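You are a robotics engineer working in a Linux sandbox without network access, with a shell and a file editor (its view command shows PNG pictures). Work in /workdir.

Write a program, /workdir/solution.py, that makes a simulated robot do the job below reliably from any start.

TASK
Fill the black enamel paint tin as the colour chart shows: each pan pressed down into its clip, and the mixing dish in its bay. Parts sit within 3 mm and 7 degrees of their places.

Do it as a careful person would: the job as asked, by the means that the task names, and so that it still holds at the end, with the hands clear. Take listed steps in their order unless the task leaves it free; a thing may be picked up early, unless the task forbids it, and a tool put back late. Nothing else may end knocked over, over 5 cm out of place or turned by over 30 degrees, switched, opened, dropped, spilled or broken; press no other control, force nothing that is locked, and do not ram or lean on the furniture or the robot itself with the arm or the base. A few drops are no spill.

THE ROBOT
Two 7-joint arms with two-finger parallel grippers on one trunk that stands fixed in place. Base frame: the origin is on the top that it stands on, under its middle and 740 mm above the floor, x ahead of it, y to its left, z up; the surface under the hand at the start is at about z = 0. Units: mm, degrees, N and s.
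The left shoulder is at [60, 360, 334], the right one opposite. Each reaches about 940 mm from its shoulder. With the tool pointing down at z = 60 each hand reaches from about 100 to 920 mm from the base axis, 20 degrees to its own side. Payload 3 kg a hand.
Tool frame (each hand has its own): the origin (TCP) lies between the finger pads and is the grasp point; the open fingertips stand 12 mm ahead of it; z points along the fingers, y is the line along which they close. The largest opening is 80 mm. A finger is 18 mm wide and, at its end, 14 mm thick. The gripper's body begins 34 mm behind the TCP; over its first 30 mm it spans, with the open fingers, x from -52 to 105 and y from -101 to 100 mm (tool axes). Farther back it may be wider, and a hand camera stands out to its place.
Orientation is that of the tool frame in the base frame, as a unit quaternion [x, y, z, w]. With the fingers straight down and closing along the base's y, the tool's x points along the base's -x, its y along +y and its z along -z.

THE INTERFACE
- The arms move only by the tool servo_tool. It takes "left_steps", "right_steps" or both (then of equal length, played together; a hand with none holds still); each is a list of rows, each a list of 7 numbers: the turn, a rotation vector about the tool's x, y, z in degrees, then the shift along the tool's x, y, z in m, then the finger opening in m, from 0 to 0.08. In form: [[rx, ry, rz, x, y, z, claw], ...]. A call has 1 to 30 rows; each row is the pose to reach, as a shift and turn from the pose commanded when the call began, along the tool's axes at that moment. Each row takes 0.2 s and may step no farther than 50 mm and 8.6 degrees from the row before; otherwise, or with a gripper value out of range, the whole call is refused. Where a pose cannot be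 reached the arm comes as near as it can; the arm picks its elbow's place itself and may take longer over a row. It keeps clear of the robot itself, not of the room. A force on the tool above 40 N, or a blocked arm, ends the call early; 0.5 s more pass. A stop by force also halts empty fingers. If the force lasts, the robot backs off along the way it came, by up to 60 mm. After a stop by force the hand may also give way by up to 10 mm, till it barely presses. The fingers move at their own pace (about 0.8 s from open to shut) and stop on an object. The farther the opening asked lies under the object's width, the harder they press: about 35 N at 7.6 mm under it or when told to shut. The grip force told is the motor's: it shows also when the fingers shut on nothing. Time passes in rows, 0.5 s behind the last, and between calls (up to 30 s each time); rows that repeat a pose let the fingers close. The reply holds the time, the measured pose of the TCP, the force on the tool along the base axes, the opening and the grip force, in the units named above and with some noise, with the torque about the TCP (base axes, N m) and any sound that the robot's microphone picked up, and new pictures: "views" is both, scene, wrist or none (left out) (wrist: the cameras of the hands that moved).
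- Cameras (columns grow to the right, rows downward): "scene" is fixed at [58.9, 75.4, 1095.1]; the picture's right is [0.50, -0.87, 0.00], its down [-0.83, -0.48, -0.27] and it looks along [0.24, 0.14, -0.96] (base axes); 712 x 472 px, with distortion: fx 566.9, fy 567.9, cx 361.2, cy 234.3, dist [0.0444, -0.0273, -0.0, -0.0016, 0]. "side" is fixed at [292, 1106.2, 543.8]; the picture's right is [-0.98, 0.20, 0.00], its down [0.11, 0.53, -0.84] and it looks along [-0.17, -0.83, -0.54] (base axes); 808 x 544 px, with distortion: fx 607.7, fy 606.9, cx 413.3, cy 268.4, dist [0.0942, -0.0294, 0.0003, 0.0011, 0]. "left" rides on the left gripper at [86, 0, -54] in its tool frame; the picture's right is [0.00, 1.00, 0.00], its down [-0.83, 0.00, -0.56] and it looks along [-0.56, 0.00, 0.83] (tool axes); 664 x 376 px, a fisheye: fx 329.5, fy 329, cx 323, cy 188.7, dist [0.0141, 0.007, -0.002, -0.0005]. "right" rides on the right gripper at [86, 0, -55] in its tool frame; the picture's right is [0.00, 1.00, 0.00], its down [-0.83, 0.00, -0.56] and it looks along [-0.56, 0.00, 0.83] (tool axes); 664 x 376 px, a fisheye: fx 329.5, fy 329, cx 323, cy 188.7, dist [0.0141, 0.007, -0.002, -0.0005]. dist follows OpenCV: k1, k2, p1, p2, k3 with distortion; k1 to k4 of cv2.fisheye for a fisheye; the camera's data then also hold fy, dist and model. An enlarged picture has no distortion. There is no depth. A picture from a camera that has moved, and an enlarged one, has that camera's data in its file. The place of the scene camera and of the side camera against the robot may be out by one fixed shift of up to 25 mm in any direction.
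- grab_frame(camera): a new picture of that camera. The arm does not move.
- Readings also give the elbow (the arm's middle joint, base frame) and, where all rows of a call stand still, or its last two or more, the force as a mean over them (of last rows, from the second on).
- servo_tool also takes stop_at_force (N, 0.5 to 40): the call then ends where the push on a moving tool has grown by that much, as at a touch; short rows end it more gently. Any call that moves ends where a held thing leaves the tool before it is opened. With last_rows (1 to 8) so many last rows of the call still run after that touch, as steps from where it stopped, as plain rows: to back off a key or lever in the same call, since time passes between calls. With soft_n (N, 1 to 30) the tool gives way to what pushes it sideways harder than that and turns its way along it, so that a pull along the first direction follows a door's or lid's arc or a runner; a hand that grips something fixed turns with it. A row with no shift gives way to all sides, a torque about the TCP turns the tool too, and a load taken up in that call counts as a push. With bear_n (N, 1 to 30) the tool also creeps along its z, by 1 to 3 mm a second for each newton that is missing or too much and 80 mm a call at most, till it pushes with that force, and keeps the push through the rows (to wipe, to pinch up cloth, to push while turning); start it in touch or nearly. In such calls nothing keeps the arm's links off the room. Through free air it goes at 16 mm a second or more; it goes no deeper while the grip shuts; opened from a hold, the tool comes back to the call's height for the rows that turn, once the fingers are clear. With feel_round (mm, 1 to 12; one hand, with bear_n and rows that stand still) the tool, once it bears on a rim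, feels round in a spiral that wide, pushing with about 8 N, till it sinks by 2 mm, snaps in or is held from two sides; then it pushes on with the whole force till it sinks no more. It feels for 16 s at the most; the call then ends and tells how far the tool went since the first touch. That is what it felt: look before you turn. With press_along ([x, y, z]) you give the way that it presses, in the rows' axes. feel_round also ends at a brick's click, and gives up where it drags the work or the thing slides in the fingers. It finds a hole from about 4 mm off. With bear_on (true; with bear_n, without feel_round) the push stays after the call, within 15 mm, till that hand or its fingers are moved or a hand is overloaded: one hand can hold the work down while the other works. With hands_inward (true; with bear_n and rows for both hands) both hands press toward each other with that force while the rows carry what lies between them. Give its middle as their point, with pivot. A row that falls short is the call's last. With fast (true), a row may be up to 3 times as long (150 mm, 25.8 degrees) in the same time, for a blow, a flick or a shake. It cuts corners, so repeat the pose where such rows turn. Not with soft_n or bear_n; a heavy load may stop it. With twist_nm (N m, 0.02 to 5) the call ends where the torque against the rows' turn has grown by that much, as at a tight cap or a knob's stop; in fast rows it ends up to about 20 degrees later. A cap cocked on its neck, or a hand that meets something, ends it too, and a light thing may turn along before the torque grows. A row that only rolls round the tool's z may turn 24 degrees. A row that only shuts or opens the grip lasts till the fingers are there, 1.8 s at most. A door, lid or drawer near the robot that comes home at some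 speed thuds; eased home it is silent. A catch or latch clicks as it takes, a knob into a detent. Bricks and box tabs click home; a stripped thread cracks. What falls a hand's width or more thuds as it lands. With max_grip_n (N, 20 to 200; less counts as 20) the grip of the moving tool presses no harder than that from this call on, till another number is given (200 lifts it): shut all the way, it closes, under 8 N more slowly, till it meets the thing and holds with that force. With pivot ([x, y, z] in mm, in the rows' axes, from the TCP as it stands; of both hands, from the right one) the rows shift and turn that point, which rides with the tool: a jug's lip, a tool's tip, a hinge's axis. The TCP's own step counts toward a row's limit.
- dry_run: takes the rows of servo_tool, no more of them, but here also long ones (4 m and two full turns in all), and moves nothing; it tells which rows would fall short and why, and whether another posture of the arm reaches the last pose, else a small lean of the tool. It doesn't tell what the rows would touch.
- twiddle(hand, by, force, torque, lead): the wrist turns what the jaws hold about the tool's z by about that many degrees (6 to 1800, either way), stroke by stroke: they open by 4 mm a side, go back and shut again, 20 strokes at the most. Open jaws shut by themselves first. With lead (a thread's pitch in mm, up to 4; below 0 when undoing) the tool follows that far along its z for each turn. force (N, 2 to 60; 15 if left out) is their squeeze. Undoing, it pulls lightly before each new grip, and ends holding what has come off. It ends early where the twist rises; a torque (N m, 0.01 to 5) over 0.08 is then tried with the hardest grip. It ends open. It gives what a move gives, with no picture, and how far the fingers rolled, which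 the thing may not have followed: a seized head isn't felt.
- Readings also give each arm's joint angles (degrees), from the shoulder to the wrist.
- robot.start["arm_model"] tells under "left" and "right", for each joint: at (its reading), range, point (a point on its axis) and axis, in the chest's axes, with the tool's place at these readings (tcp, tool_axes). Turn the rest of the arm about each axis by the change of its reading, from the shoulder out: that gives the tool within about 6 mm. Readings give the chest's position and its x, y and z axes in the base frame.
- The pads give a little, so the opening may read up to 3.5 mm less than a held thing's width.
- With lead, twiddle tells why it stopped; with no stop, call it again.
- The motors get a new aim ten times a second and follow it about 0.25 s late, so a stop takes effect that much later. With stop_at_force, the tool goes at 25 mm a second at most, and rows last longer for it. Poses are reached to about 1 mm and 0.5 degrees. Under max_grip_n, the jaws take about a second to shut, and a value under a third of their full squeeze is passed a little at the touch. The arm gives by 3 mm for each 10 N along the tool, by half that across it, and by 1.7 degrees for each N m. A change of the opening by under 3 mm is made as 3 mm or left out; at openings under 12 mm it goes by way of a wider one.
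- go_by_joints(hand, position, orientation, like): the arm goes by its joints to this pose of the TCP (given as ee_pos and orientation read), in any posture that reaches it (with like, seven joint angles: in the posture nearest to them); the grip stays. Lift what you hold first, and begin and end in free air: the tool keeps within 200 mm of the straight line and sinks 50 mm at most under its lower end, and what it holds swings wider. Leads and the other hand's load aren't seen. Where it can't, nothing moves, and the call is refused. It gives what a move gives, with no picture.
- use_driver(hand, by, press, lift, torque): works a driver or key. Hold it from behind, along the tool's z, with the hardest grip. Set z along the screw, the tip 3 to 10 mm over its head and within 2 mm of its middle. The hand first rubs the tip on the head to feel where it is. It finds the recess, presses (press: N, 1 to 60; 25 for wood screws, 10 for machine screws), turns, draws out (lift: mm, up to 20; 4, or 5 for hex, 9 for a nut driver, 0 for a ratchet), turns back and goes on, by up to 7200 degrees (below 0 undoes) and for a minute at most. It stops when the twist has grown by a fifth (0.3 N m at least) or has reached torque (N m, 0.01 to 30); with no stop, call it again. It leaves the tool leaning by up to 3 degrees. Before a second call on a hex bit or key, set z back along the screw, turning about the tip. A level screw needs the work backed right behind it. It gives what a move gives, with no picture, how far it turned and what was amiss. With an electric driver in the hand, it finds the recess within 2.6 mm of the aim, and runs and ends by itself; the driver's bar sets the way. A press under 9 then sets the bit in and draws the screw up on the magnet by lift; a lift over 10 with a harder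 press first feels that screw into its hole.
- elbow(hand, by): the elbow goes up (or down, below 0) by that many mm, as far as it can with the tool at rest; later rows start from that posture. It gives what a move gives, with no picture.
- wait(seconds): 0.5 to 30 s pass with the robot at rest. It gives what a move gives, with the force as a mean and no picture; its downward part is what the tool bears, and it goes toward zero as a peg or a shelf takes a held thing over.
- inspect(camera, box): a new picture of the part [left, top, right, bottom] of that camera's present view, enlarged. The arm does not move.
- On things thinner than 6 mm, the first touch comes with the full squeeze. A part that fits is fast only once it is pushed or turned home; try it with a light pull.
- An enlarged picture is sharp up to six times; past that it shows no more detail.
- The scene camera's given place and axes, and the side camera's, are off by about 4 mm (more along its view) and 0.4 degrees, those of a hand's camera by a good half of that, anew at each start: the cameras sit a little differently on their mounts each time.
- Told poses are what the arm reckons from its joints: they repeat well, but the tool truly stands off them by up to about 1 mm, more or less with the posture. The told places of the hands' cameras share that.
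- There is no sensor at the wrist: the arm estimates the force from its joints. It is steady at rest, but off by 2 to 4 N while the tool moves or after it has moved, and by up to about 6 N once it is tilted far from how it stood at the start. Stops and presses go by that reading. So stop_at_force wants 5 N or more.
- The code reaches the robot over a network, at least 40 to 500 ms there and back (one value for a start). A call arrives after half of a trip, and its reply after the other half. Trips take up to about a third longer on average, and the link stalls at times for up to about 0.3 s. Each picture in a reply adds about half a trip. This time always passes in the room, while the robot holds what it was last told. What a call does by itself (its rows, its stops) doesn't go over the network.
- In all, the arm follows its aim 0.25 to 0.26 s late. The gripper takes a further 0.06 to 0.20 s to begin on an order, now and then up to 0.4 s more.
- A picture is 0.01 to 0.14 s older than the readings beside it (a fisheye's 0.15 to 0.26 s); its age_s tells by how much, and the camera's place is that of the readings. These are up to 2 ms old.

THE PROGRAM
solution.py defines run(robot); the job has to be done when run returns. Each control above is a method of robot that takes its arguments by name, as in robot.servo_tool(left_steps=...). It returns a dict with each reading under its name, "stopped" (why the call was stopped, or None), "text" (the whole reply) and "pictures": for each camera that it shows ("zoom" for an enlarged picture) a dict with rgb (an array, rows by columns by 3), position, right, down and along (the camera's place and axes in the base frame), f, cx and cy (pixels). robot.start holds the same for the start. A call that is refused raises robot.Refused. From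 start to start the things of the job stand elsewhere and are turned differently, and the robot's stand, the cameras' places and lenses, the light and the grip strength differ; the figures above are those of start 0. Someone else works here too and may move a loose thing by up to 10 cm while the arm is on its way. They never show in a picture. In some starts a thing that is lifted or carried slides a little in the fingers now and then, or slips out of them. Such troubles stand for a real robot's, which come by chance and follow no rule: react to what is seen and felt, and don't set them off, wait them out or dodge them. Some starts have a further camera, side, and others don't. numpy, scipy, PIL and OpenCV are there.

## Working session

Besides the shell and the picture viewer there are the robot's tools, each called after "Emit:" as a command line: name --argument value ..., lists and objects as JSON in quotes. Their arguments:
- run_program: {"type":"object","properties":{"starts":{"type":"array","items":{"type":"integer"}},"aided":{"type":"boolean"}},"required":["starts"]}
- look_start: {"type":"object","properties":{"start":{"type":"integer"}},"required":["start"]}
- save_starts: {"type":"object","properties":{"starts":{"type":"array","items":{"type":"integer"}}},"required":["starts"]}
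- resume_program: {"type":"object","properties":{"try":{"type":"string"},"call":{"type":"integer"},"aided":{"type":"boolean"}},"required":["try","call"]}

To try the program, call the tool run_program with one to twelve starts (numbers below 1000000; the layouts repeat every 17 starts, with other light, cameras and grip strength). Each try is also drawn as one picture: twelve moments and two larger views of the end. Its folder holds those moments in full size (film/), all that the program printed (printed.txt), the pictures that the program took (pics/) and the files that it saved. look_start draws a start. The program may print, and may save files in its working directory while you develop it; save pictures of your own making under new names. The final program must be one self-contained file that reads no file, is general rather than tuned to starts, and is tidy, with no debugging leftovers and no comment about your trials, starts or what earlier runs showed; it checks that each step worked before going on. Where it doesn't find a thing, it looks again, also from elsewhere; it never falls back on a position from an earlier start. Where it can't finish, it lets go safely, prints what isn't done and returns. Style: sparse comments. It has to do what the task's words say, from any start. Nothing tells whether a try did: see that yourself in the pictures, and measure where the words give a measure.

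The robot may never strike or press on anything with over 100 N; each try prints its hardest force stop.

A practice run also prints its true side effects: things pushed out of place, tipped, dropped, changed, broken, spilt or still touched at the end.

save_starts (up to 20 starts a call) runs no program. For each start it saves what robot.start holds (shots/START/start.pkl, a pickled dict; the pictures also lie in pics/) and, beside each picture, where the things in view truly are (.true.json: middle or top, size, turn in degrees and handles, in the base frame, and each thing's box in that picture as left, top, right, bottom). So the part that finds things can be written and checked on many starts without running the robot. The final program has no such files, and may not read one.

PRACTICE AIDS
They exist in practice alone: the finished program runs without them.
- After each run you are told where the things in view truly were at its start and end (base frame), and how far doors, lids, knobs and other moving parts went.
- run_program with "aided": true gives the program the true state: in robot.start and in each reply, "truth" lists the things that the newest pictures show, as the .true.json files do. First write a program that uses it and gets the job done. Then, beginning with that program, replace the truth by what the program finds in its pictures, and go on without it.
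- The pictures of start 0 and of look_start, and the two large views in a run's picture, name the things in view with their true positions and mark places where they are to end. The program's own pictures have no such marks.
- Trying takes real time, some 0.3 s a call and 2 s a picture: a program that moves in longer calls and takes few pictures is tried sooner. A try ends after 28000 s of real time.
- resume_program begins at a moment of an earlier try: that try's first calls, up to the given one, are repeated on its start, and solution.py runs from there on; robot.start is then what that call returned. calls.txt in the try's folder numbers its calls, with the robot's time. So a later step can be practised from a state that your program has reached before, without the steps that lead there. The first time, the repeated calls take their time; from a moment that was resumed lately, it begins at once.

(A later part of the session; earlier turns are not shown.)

View /workdir/v/sc0.png

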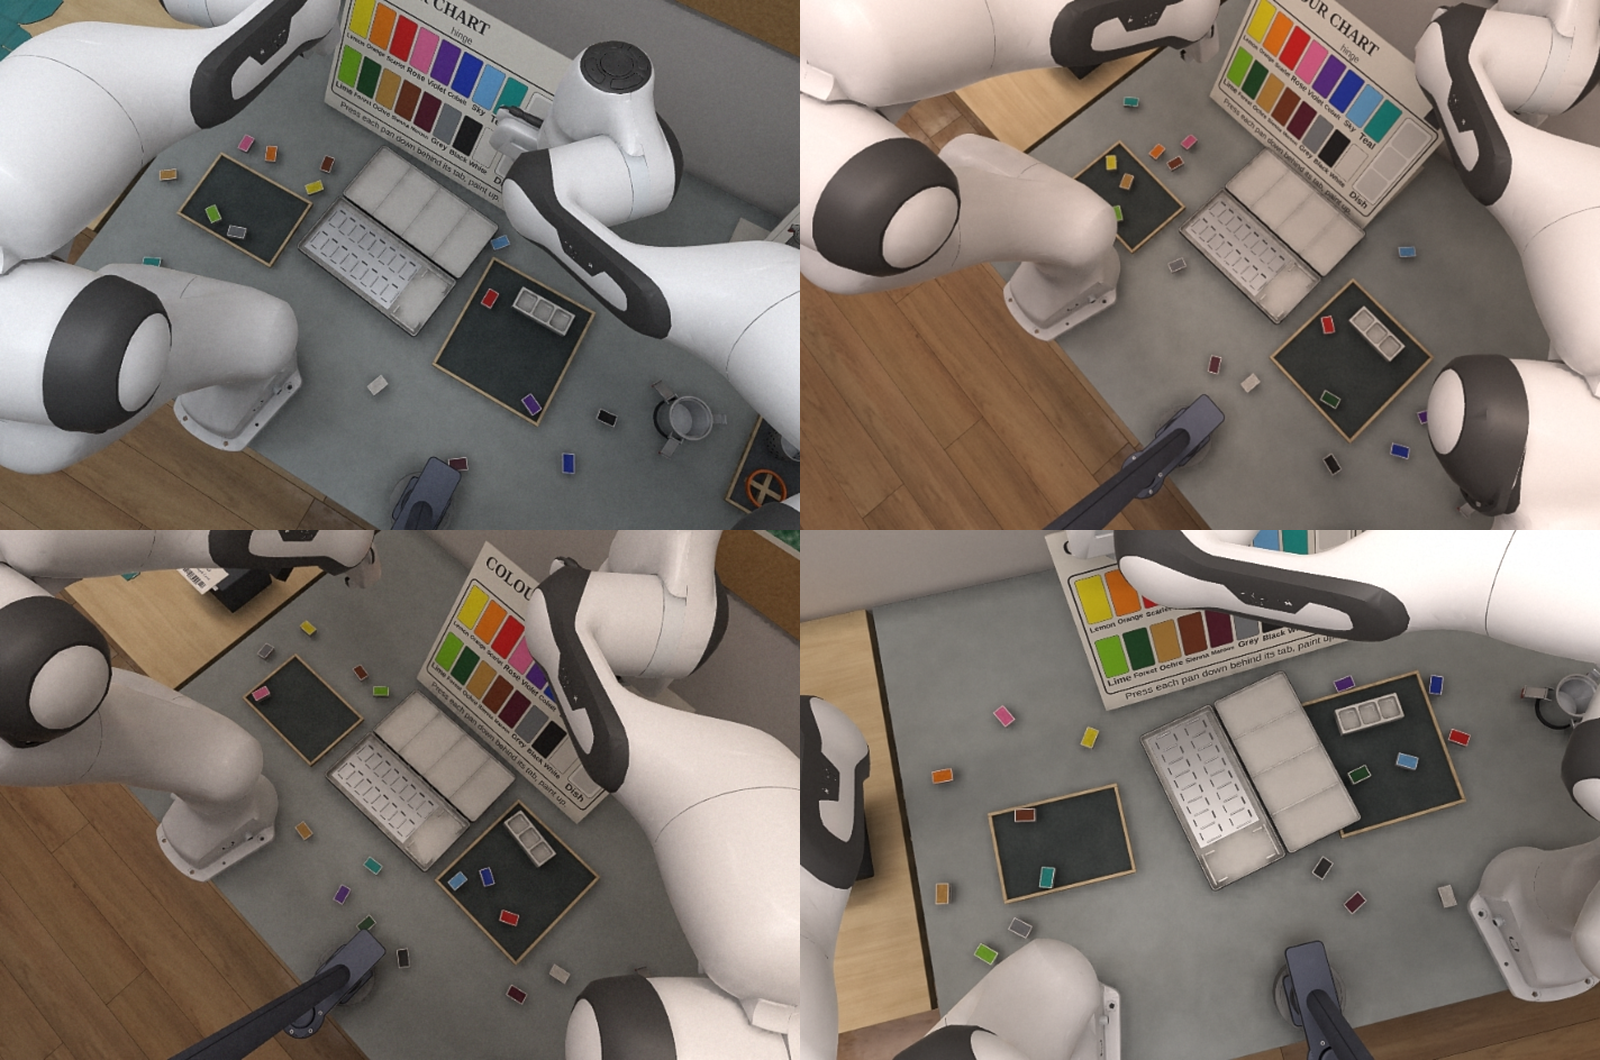

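View /workdir/v/sc1.png

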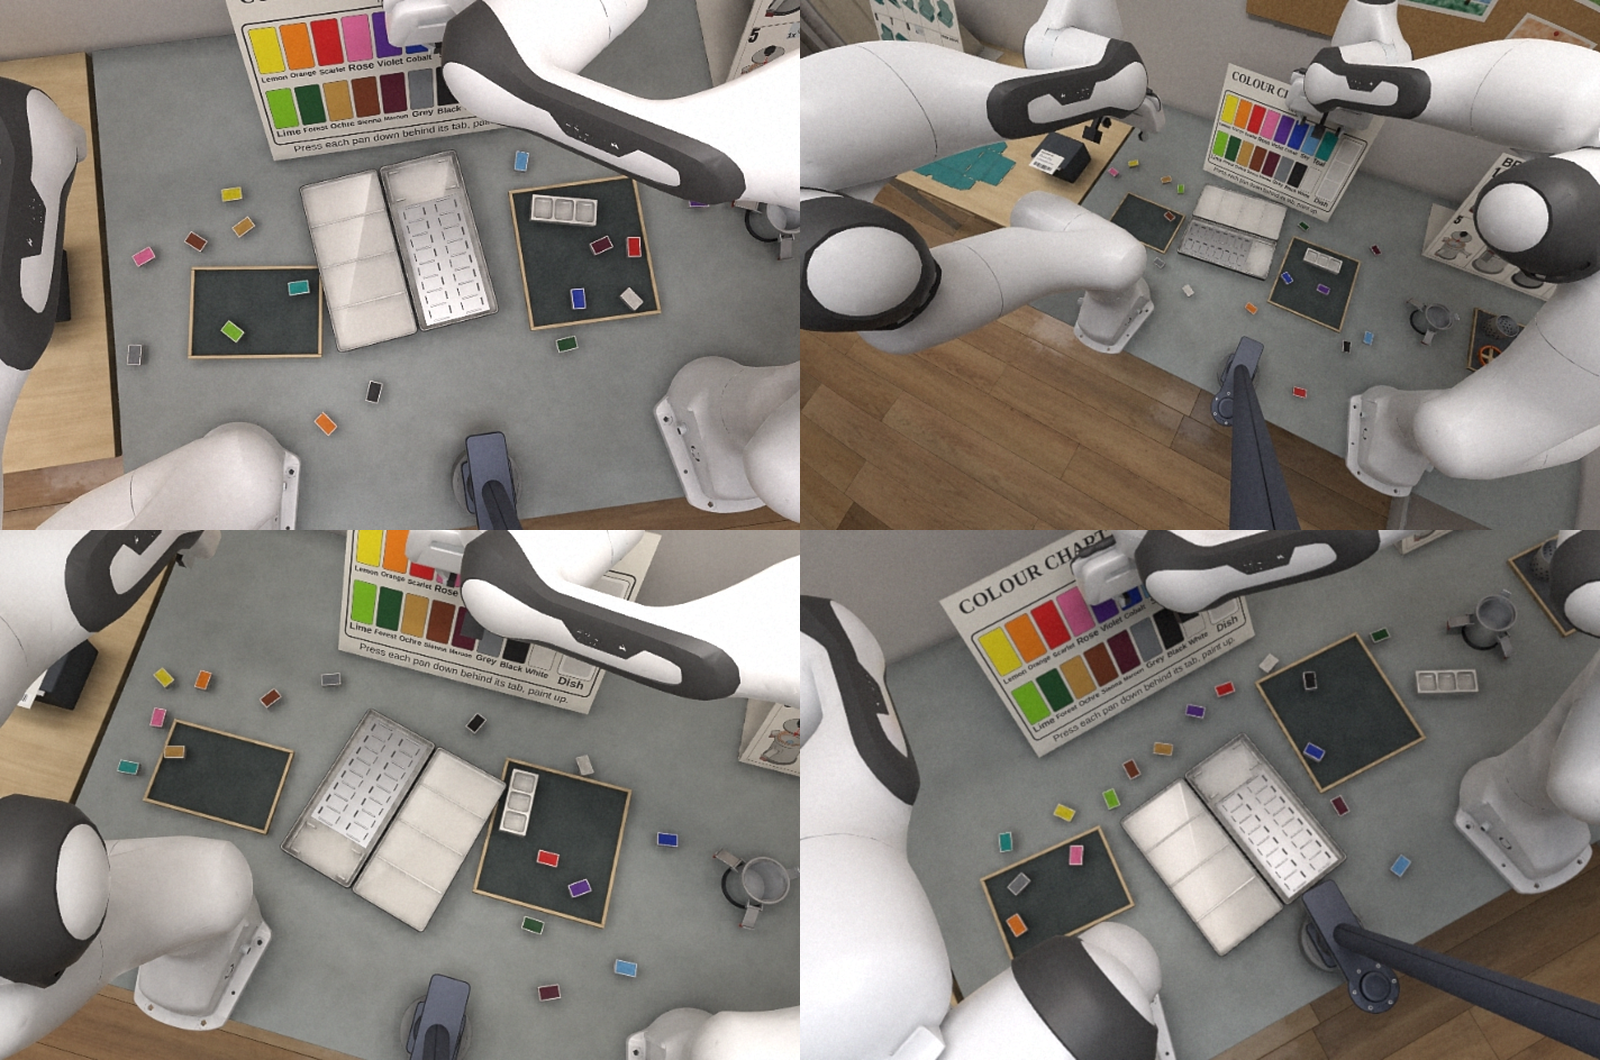

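View /workdir/v/sc2.png

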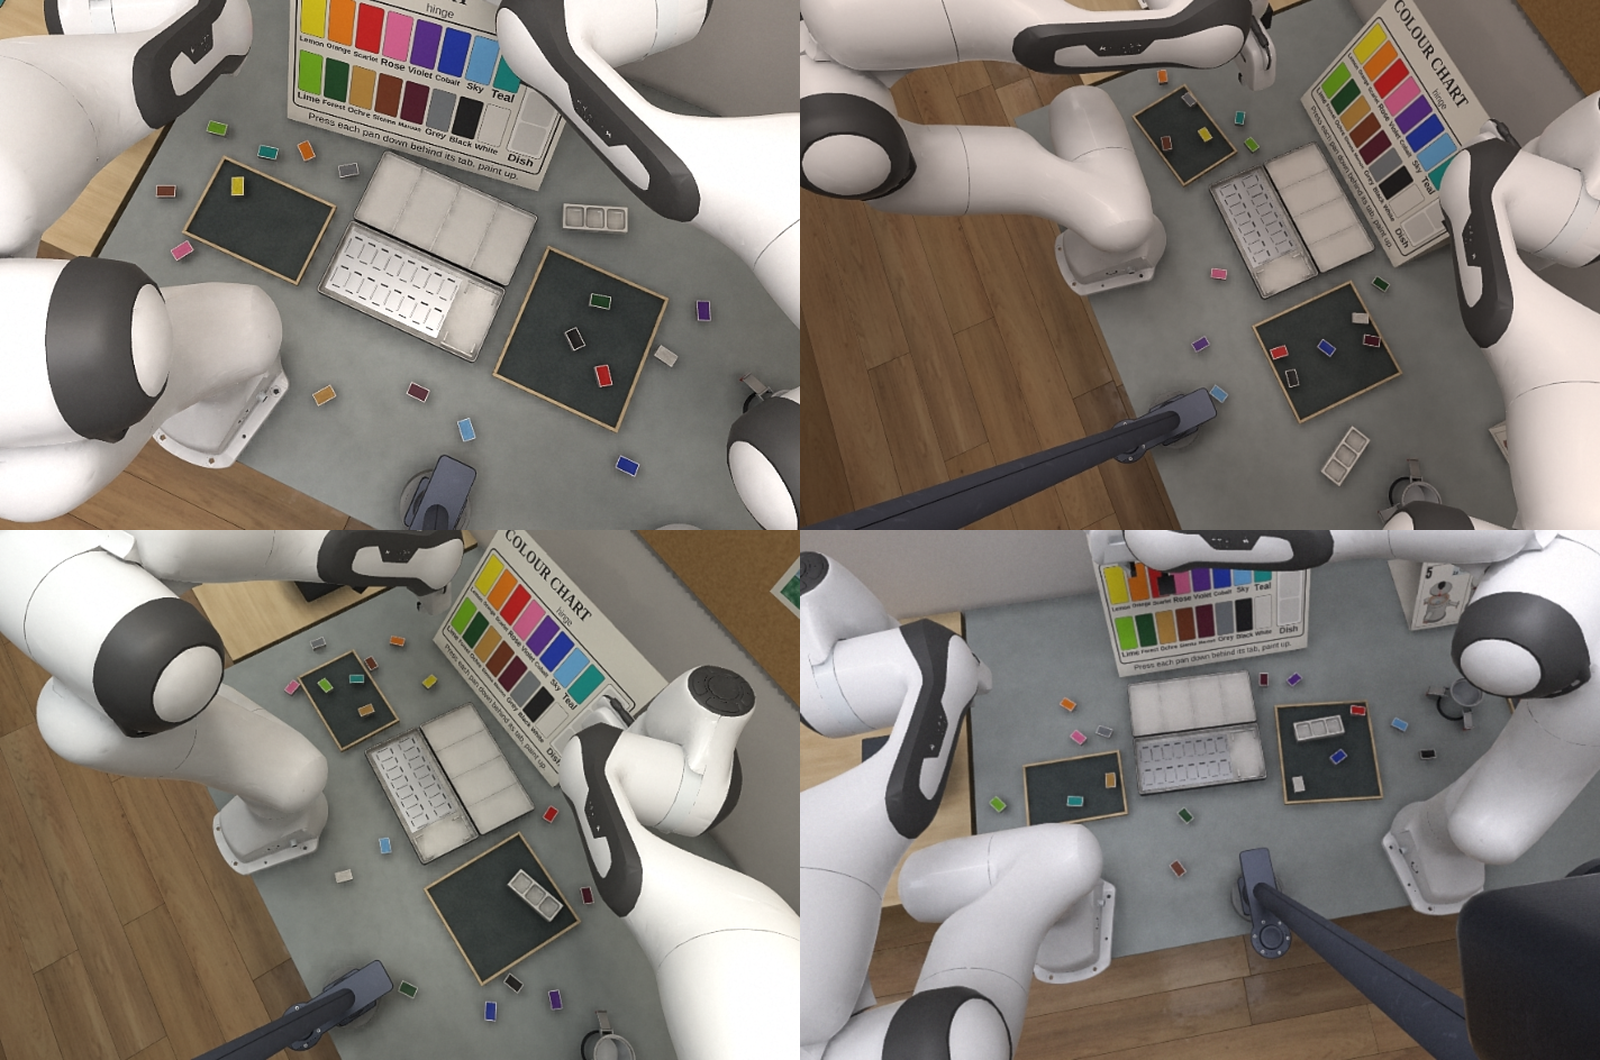

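View /workdir/v/sc3.png

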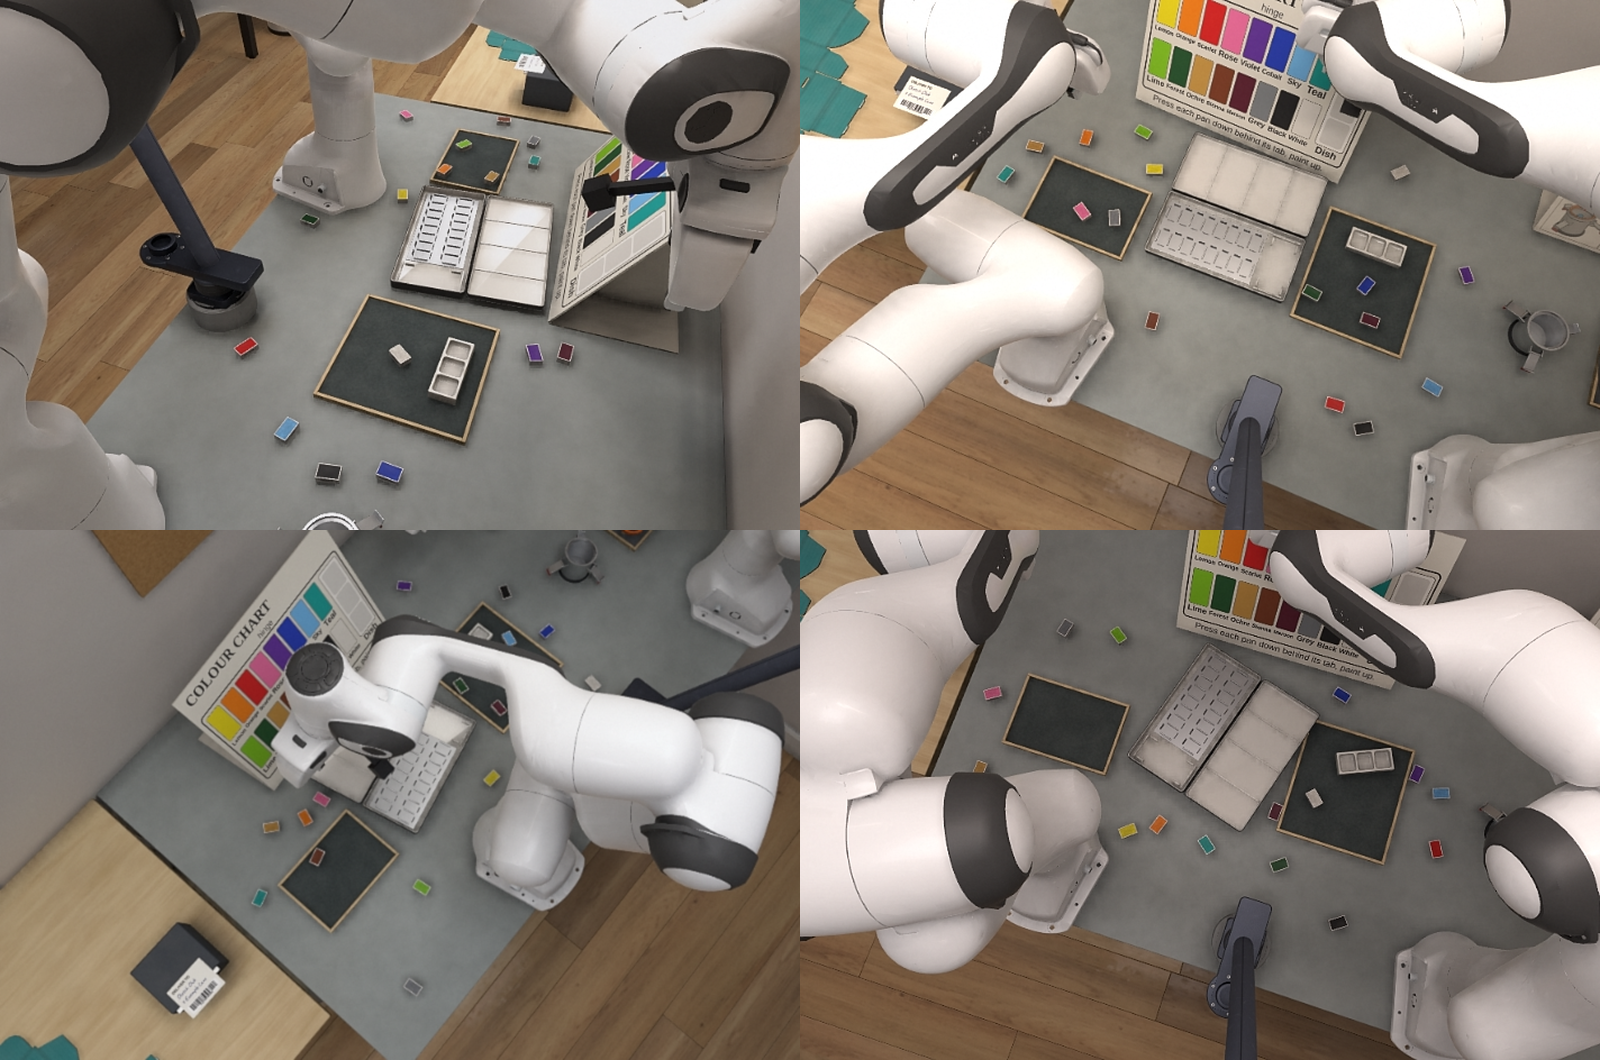

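```bash
cd /workdir; mkdir -p dev; cat > dev/base.py <<'E'
import pickle, time
import numpy as np, cv2
from scipy.spatial.transform import Rotation as Rot

def down(yaw, lean=0.0):
    return Rot.from_euler('z', yaw, degrees=True) * Rot.from_quat([0, 1, 0, 0]) * Rot.from_euler('y', lean, degrees=True)

class Dev:
    def __init__(s, robot):
        s.r = robot; s.last = robot.start; s.n = 0
        s.claw = {h: min(80, s.last[h + '_gripper_width']) for h in ('left', 'right')}
    def pose(s, h):
        return np.array(s.last[h + '_ee_pos'], float), Rot.from_quat(s.last[h + '_orientation'])
    def rows(s, h, p, R, claw, step=40, turn=8, hold=0):
        p0, R0 = s.pose(h)
        d = R0.inv().apply(np.array(p) - p0); rv = (R0.inv() * R).as_rotvec(degrees=True)
        n = int(max(1, np.ceil(np.linalg.norm(d) / step), np.ceil(np.linalg.norm(rv) / turn)))
        rows = [[*(rv * k / n), *(d * k / n / 1000), claw / 1000] for k in range(1, n + 1)]
        return [[float(x) for x in r] for r in rows + [rows[-1]] * hold]
    def go(s, h, p, R=None, claw=None, step=40, turn=8, hold=0, **kw):
        if claw is not None: s.claw[h] = claw
        if R is None: R = s.pose(h)[1]
        while True:
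            rows = s.rows(h, p, R, s.claw[h], step, turn, hold)
            s.last = s.r.servo_tool(**{h + '_steps': rows[:30]}, **kw)
            if len(rows) <= 30 or s.last['stopped']: break
        L = s.last
        print(h, 'go', np.round(p, 1), '->', L[h + '_ee_pos'], 'F', L[h + '_ft_force'], 'w', L[h + '_gripper_width'], L[h+'_finger_force'], 'stop', L['stopped'], 'j', L[h + '_joint angles'], 't', L['time'])
        return L
    def save(s, name, rep, cam):
        pic = rep['pictures'][cam]
        pickle.dump({'pic': pic, 'read': {k: v for k, v in rep.items() if k != 'pictures'}}, open(name + '.pkl', 'wb'))
        cv2.imwrite(name + '.png', pic['rgb'][..., ::-1])
        return pic
    def grab(s, cam, name):
        return s.save(name, s.r.grab_frame(camera=cam), cam)
    def zoom(s, cam, box, name):
        rep = s.r.inspect(camera=cam, box=[int(b) for b in box])
        return s.save(name, rep, 'zoom')
E
cat dev/base.py - > solution.py <<'E'

def run(robot):
    d = Dev(robot)
    print(robot.start.keys())
    print(robot.start.get('truth'))
    R = down(-7, -34)
    print(R.as_matrix())
    R = down(-7, 34) if R.apply([-0.56,0,0.83])[2] > -0.9 else R
    def cam_at(c, R): return np.array(c) - R.apply([86, 0, -54])
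    d.go('left', cam_at([301, 264, 260], R), R)
    d.grab('left', 'a0')
    z = d.zoom('left', [132, 80, 532, 300], 'a1')
    print({k: (v if k != 'rgb' else v.shape) for k, v in z.items()})
    d.go('left', cam_at([301, 264, 160], R), R)
    d.grab('left', 'a2')
    z = d.zoom('left', [270, 130, 390, 250], 'a3')
    print({k: (v if k != 'rgb' else v.shape) for k, v in z.items()})
    R = down(-7)
    d.go('left', [300, 264, 60], R)
    d.grab('left', 'a4')
    z=d.zoom('left', [220, 130, 440, 260], 'a5')
    print({k: (v if k != 'rgb' else v.shape) for k, v in z.items()})
    d.go('left', [290, 160, 60], R)
    d.grab('left', 'a6')
    d.go('left', [290, 200, 60], down(60))
    d.grab('left', 'a7')
    d.zoom('left', [220, 130, 440, 260], 'a8')
    d.go('left', [360, 437, 50], down(0))
    d.grab('left', 'a9')
    d.zoom('left', [260, 130, 400, 260], 'a10')
    print(d.last['text'])
    d.go('left', [360, 437, 250], down(0))
    d.go('right', [370, -20, 80], down(0))
    d.grab('right', 'a11')
    z=d.zoom('scene', [0, 0, 712, 472], 'a12')
    print({k: (v if k != 'rgb' else v.shape) for k, v in z.items()})
    z=d.zoom('scene', [250, 130, 450, 310], 'a13')
    print({k: (v if k != 'rgb' else v.shape) for k, v in z.items()})
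E
```

```text
(no output)
```

Emit:
run_program --starts '[0]' --aided true

```text
start 0: the program ran to its end; ended at 22 s after 22 calls; force stops 0; side effects: none; picture: runs/002_start0/film.png
truly, at the start (base frame, mm): black enamel paint tin middle [301.0, 264.0, 11.0], turned -97.0 degrees; lemon watercolour pan middle [371.0, 437.0, 6.0], turned -129.0 degrees; orange watercolour pan middle [387.0, 541.0, 6.0], turned 117.0 degrees; scarlet watercolour pan middle [348.0, 63.0, 12.0], turned -91.0 degrees; rose watercolour pan middle [382.0, 592.0, 6.0], turned -86.0 degrees; violet watercolour pan middle [226.0, -80.0, 12.0], turned -26.0 degrees; cobalt watercolour pan middle [174.0, -173.0, 6.0], turned -64.0 degrees; sky watercolour pan middle [448.0, 95.0, 6.0], turned -129.0 degrees; teal watercolour pan middle [108.0, 605.0, 6.0], turned -154.0 degrees; lime watercolour pan middle [236.0, 562.0, 12.0], turned -33.0 degrees; forest watercolour pan middle [537.0, -60.0, 6.0], turned -81.0 degrees; ochre watercolour pan middle [258.0, 679.0, 6.0], turned 36.0 degrees; sienna watercolour pan middle [422.0, 441.0, 6.0], turned -78.0 degrees; maroon watercolour pan middle [83.0, -21.0, 6.0], turned -144.0 degrees; grey watercolour pan middle [229.0, 507.0, 12.0], turned -160.0 degrees; black watercolour pan middle [270.0, -196.0, 6.0], turned -174.0 degrees
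truly, at the end (base frame, mm): black enamel paint tin middle [301.0, 264.0, 11.0], turned -97.0 degrees; lemon watercolour pan middle [371.0, 437.0, 6.0], turned -129.0 degrees; orange watercolour pan middle [387.0, 541.0, 6.0], turned 117.0 degrees; scarlet watercolour pan middle [348.0, 63.0, 12.0], turned -91.0 degrees; rose watercolour pan middle [382.0, 592.0, 6.0], turned -86.0 degrees; violet watercolour pan middle [226.0, -80.0, 12.0], turned -26.0 degrees; cobalt watercolour pan middle [174.0, -173.0, 6.0], turned -64.0 degrees; sky watercolour pan middle [448.0, 95.0, 6.0], turned -129.0 degrees; teal watercolour pan middle [108.0, 605.0, 6.0], turned -154.0 degrees; lime watercolour pan middle [236.0, 562.0, 12.0], turned -33.0 degrees; forest watercolour pan middle [537.0, -60.0, 6.0], turned -81.0 degrees; ochre watercolour pan middle [258.0, 679.0, 6.0], turned 36.0 degrees; sienna watercolour pan middle [422.0, 441.0, 6.0], turned -78.0 degrees; maroon watercolour pan middle [83.0, -21.0, 6.0], turned -144.0 degrees; grey watercolour pan middle [229.0, 507.0, 12.0], turned -160.0 degrees; black watercolour pan middle [270.0, -196.0, 6.0], turned -174.0 degrees
array([ 2.9e-03,  6.0e-04, -1.0e+00]), 'f': 1777.8, 'cx': 292.6, 'cy': 324.7, 'age_s': 0.244, 'rgb': (664, 664, 3)}
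left go [300 264  60] -> [300.0, 263.6, 59.9] F [-1.7, -1.2, -1.2] w 79.9 0.1 stop None j [108.2, 8.6, -66.1, 172.9, 68.1, 8.6, -32.6] t 8.8
{'position': array([216.9, 274.7, 114. ]), 'right': array([ 0.1213,  0.9926, -0.0049]), 'down': array([ 0.8203, -0.0975,  0.5635]), 'along': array([ 0.5589, -0.0725, -0.8261]), 'f': 943.6, 'cx': 309.3, 'cy': 312.3, 'age_s': 0.246, 'rgb': (664, 664, 3)}
left go [290 160  60] -> [290.1, 159.7, 58.8] F [-0.7, 0.7, 0.1] w 79.9 0.0 stop None j [120.0, 16.0, -61.7, 165.5, 63.8, 15.8, -10.6] t 10.6
left go [290 200  60] -> [290.3, 201.2, 61.1] F [-1.1, -1.2, 0.2] w 79.9 0.1 stop None j [127.7, 19.1, -71.8, 168.5, 75.5, 18.9, 42.5] t 13.4
left go [360 437  50] -> [360.8, 437.1, 50.6] F [-1.5, -0.1, 0.4] w 79.9 0.1 stop None j [70.6, 27.4, -64.7, 162.2, 78.2, 25.0, -68.7] t 16.4
time: 16.4
left_ee_pos: [360.8, 437.1, 50.6]
left_orientation: [0.003, 1.0, 0.002, -0.001]
left_ft_force: [-1.5, -0.1, 0.4]
left_wrist_torque: [0.04, -0.34, 0.02]
left_gripper_width: 79.9
left_finger_force: 0.1
left_joint angles: [70.6, 27.4, -64.7, 162.2, 78.2, 25.0, -68.7]
left_elbow: [189.1, 217.9, 598.0]
right_ee_pos: [480.4, 67.9, 254.0]
right_orientation: [0.0, 1.0, 0.0, 0.0]
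right_ft_force: [0.6, 0.3, 0.5]
right_wrist_torque: [0.0, 0.04, 0.06]
right_gripper_width: 79.9
right_finger_force: 0.0
right_joint angles: [41.4, 13.5, 4.3, 112.9, -1.2, 53.7, 46.3]
right_elbow: [170.9, -254.1, 622.0]
left joints allow a turn about the tool's z of: [240.0, -190.0]
chest position: [-0.1, 0.1, 334.0]
chest axes: [[1.0, 0.0, 0.0], [0.0, 1.0, 0.0], [0.0, 0.0, 1.0]]
left go [360 437 250] -> [358.6, 435.9, 249.4] F [-1.8, -0.7, 0.0] w 79.9 0.0 stop None j [116.1, 56.9, -127.8, 163.6, 45.7, 67.9, -49.6] t 18.7
right go [370 -20  80] -> [369.5, -20.5, 80.7] F [-1.5, 1.0, 0.5] w 79.9 0.2 stop None j [42.4, 14.8, 4.7, 144.9, -3.5, 20.3, 50.1] t 20.6
{'position': array([  58.9,   75.4, 1095.1]), 'right': array([ 0.5003, -0.8659,  0.    ]), 'down': array([-0.833 , -0.4813, -0.2731]), 'along': array([ 0.2365,  0.1366, -0.962 ]), 'f': 574.4, 'cx': 360.0, 'cy': 235.6, 'age_s': 0.087, 'rgb': (475, 712, 3)}
{'position': array([  58.9,   75.4, 1095.1]), 'right': array([ 0.5003, -0.8659,  0.    ]), 'down': array([-0.833 , -0.4813, -0.2731]), 'along': array([ 0.2365,  0.1366, -0.962 ]), 'f': 1499.4, 'cx': 385.1, 'cy': 274.9, 'age_s': 0.077, 'rgb': (475, 712, 3)}
```

```bash
cd /workdir; ls runs/002_start0 runs/002_start0/*/ | head -80; head -c 1500 runs/002_start0/printed.txt; cat runs/002_start0/calls.txt | cut -c1-200; grep -v "^\[{" runs/002_start0/printed.txt | sed -n 2,12p | cut -c1-400
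```

```text
runs/002_start0:
a0.pkl
a0.png
a1.pkl
a1.png
a10.pkl
a10.png
a11.pkl
a11.png
a12.pkl
a12.png
a13.pkl
a13.png
a2.pkl
a2.png
a3.pkl
a3.png
a4.pkl
a4.png
a5.pkl
a5.png
a6.pkl
a6.png
a7.pkl
a7.png
a8.pkl
a8.png
a9.pkl
a9.png
calls.txt
film
film.png
pics
printed.txt
solution.py

runs/002_start0/film/:
00_0s.png
01_0s.png
02_9s.png
03_9s.png
04_9s.png
05_14s.png
06_14s.png
07_21s.png
08_21s.png
09_21s.png
10_22s.png
11_22s.png

runs/002_start0/pics/:
000_left.json
000_left.png
000_right.json
000_right.png
000_scene.json
000_scene.png
000_side.json
000_side.png
002_left.json
002_left.png
003_zoom.json
003_zoom.png
005_left.json
005_left.png
006_zoom.json
006_zoom.png
009_left.json
009_left.png
010_zoom.json
010_zoom.png
012_left.json
012_left.png
014_left.json
014_left.png
015_zoom.json
015_zoom.png
018_left.json
018_left.png
019_zoom.json
dict_keys(['stopped', 'text', 'time', 'left_ee_pos', 'left_orientation', 'left_ft_force', 'left_wrist_torque', 'left_gripper_width', 'left_finger_force', 'left_joint angles', 'left_elbow', 'right_ee_pos', 'right_orientation', 'right_ft_force', 'right_wrist_torque', 'right_gripper_width', 'right_finger_force', 'right_joint angles', 'right_elbow', 'chest position', 'chest axes', 'truth', 'pictures', 'arm_model'])
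[{'name': 'black enamel paint tin', 'centre': [301.0, 264.0, 11.0], 'size': [264.0, 124.0, 21.0], 'yaw': -97.0, 'tilt': 0, 'foot_top_z': [0.0, 21.0]}, {'name': 'lemon watercolour pan', 'centre': [371.0, 437.0, 6.0], 'size': [19.0, 30.0, 12.0], 'yaw': -129.0, 'tilt': 0, 'foot_top_z': [0.0, 12.0]}, {'name': 'orange watercolour pan', 'centre': [387.0, 541.0, 6.0], 'size': [19.0, 30.0, 12.0], 'yaw': 117.0, 'tilt': 0, 'foot_top_z': [0.0, 12.0]}, {'name': 'scarlet watercolour pan', 'centre': [348.0, 63.0, 12.0], 'size': [19.0, 30.0, 12.0], 'yaw': -91.0, 'tilt': 0, 'foot_top_z': [6.0, 18.0]}, {'name': 'rose watercolour pan', 'centre': [382.0, 592.0, 6.0], 'size': [19.0, 30.0, 12.0], 'yaw': -86.0, 'tilt': 0, 'foot_top_z': [0.0, 12.0]}, {'name': 'violet watercolour pan', 'centre': [226.0, -80.0, 12.0], 'size': [19.0, 30.0, 12.0], 'yaw': -26.0, 'tilt': 0, 'foot_top_z': [6.0, 18.0]}, {'name': 'cobalt watercolour pan', 'centre': [174.0, -173.0, 6.0], 'size': [19.0, 30.0, 12.0], 'yaw': -64.0, 'tilt': 0, 'foot_top_z': [0.0, 12.0]}, {'name': 'sky watercolour pan', 'centre': [448.0, 91 2.4 s servo_tool
2 2.6 s grab_frame
3 2.8 s inspect
4 4.2 s servo_tool
5 4.4 s grab_frame
6 4.8 s inspect
7 8.8 s servo_tool
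8 9.0 s grab_frame
9 9.2 s inspect
10 10.6 s servo_tool
11 10.8 s grab_frame
12 13.4 s servo_tool
13 13.6 s grab_frame
14 13.8 s inspect
15 16.4 s servo_tool
16 16.5 s grab_frame
17 16.8 s inspect
18 18.7 s servo_tool
19 20.6 s servo_tool
20 20.8 s grab_frame
21 21.1 s inspect
22 21.3 s inspect
[[-8.22858052e-01  1.21869343e-01  5.55024764e-01]
 [ 1.01034265e-01  9.92546152e-01 -6.81484720e-02]
 [-5.59192903e-01  6.93889390e-18 -8.29037573e-01]]
left go [341.8 259.  167.1] -> [341.7, 258.6, 167.0] F [-0.5, 0.6, -0.8] w 79.9 0.1 stop None j [-2.1, -5.6, 19.0, 150.5, 7.5, 68.5, 4.6] t 2.4
{'position': array([302.9, 263.9, 259.1]), 'right': array([0.1177, 0.993 , 0.0015]), 'down': array([ 0.993 , -0.1177,  0.0072]), 'along': array([ 7.4e-03,  6.0e-04, -1.0e+00]), 'f': 460.7, 'cx': 312.5, 'cy': 329.5, 'age_s': 0.219, 'rgb': (664, 664, 3)}
left go [341.8 259.   67.1] -> [342.0, 259.1, 67.4] F [-0.5, -0.1, -0.1] w 79.9 0.0 stop None j [-1.9, 12.1, 17.9, 150.5, 2.0, 51.8, 7.8] t 4.2
{'position': array([303.2, 264.6, 159.5]), 'right': array([0.1261, 0.992 , 0.001 ]), 'down': array([ 0.992 , -0.1261,  0.0029]), 'along': array([ 2.9e-03,  6.0e-04, -1.0e+00]), 'f': 1777.8, 'cx': 292.6, 'cy': 324.7, 'age_s': 0.244, 'rgb': (664, 664, 3)}
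left go [300 264  60] -> [300.0, 263.6, 59.9] F [-1.7, -1.2, -1.2] w 79.9 0.1 stop None j [108.2, 8.6, -66.1, 172.9, 68.1, 8.6, -32.6] t 8.8
{'position': array([216.9, 274.7, 114. ]), 'right': array([ 0.1213,  0.9926, -0.0049]), 'down': array([ 0.8203, -0.0975,  0.5635]), 'along': array([ 0.5589, -0.0725, -0.8261]), 'f': 943.6, 'cx': 309.3, 'cy': 312.3, 'age_s': 0.246, 'rgb': (664, 664, 3)}
left go [290 160  60] -> [290.1, 159.7, 58.8] F [-0.7, 0.7, 0.1] w 79.9 0.0 stop None j [120.0, 16.0, -61.7, 165.5, 63.8, 15.8, -10.6] t 10.6
left go [290 200  60] -> [290.3, 201.2, 61.1] F [-1.1, -1.2, 0.2] w 79.9 0.1 stop None j [127.7, 19.1, -71.8, 168.5, 75.5, 18.9, 42.5] t 13.4
```

View /workdir/runs/002_start0/a1.png

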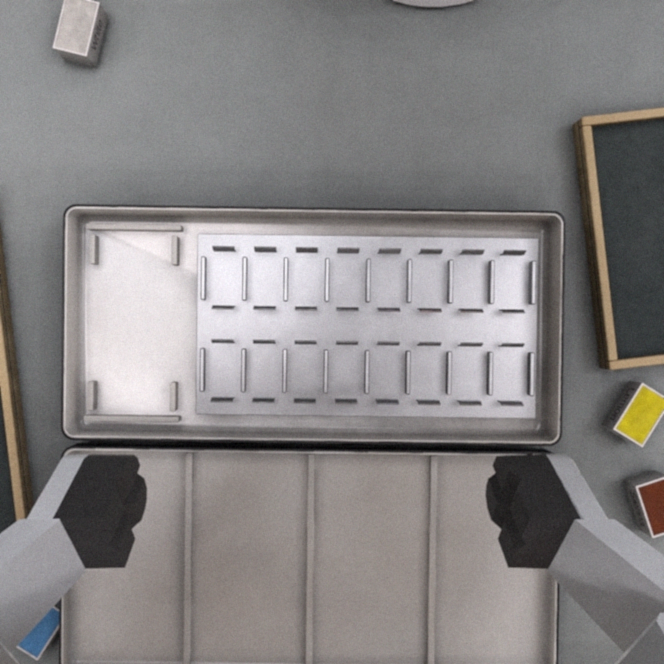

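View /workdir/runs/002_start0/a2.png

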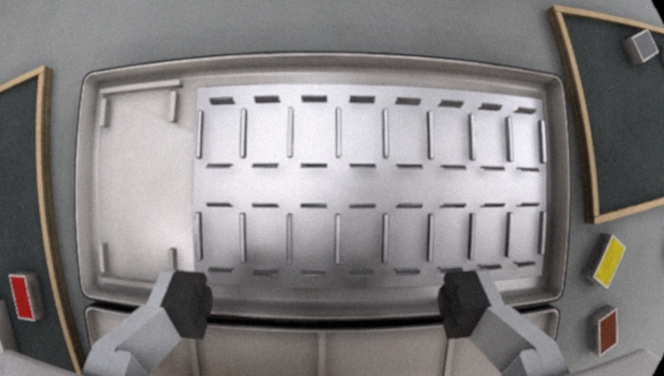

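View /workdir/runs/002_start0/a3.png

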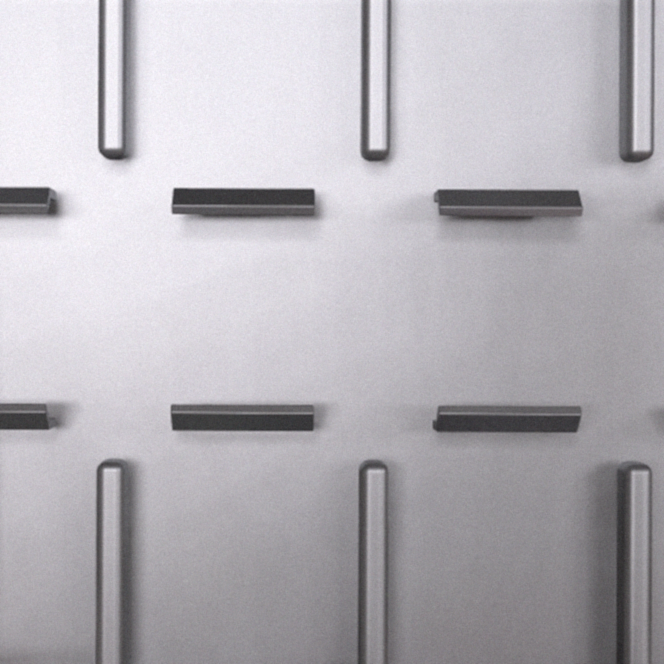

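View /workdir/runs/002_start0/a5.png

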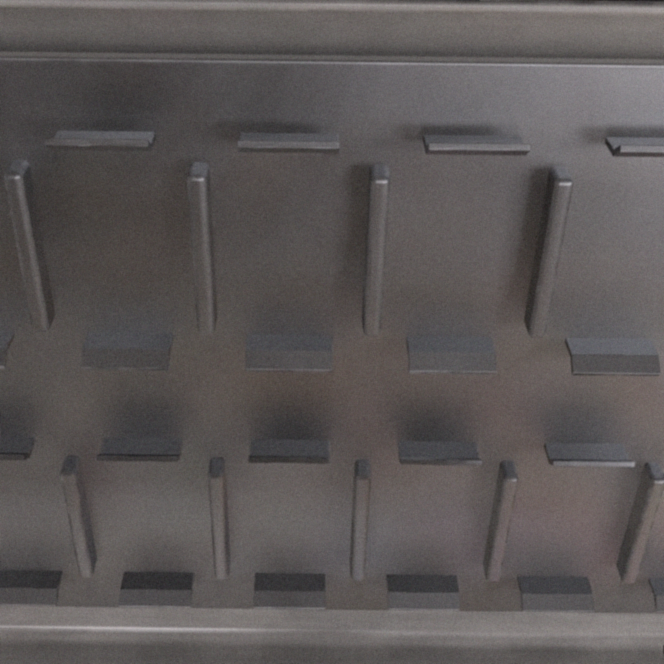

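View /workdir/runs/002_start0/a8.png

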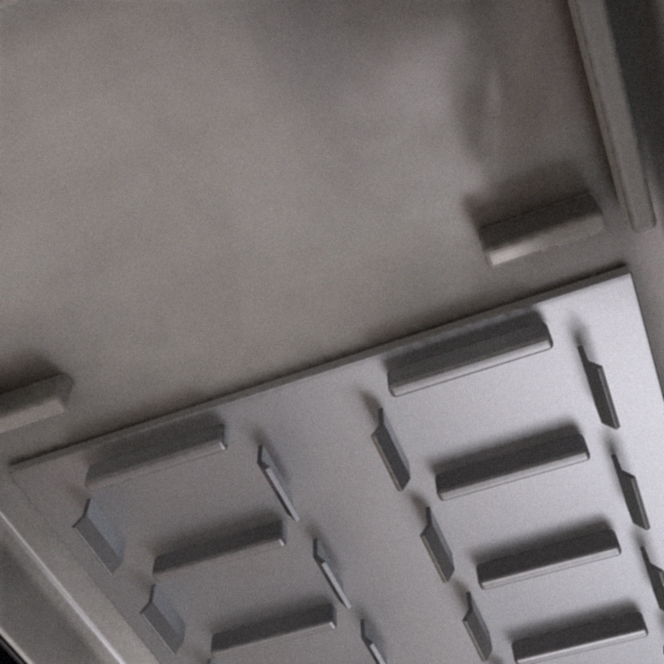

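View /workdir/runs/002_start0/a6.png

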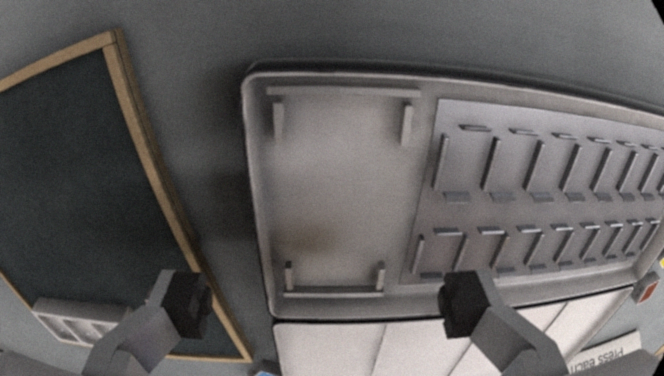

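View /workdir/runs/002_start0/a10.png

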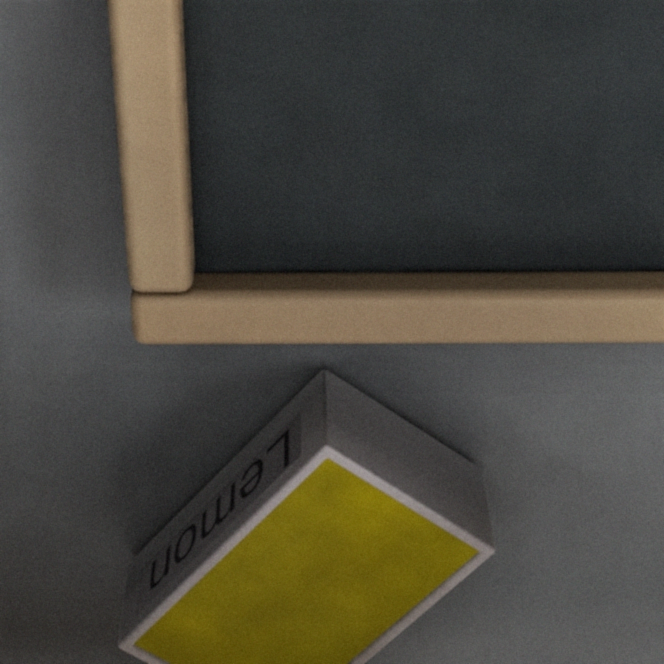

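View /workdir/runs/002_start0/a11.png

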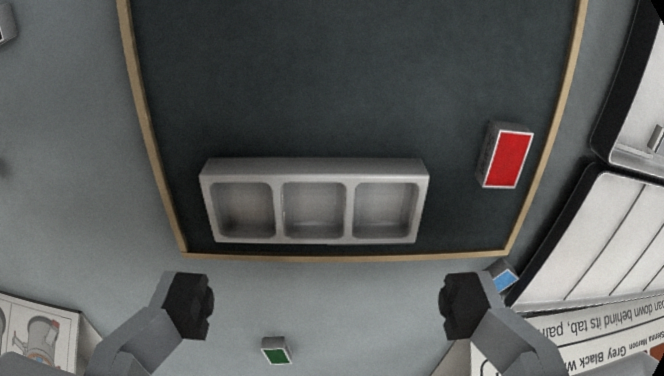

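```bash
cd /workdir; python3 - <<'E'
from PIL import Image
W=Image.new('RGB',(1616,1088))
for i,s in enumerate([3,7,12,14]):
    im=Image.open(f'shots/{s}/pics/000_side.png').convert('RGB'); 
    W.paste(im,((i%2)*808,(i//2)*544))
W.save(f'v/sd.png')
E
```

```text
(no output)
```

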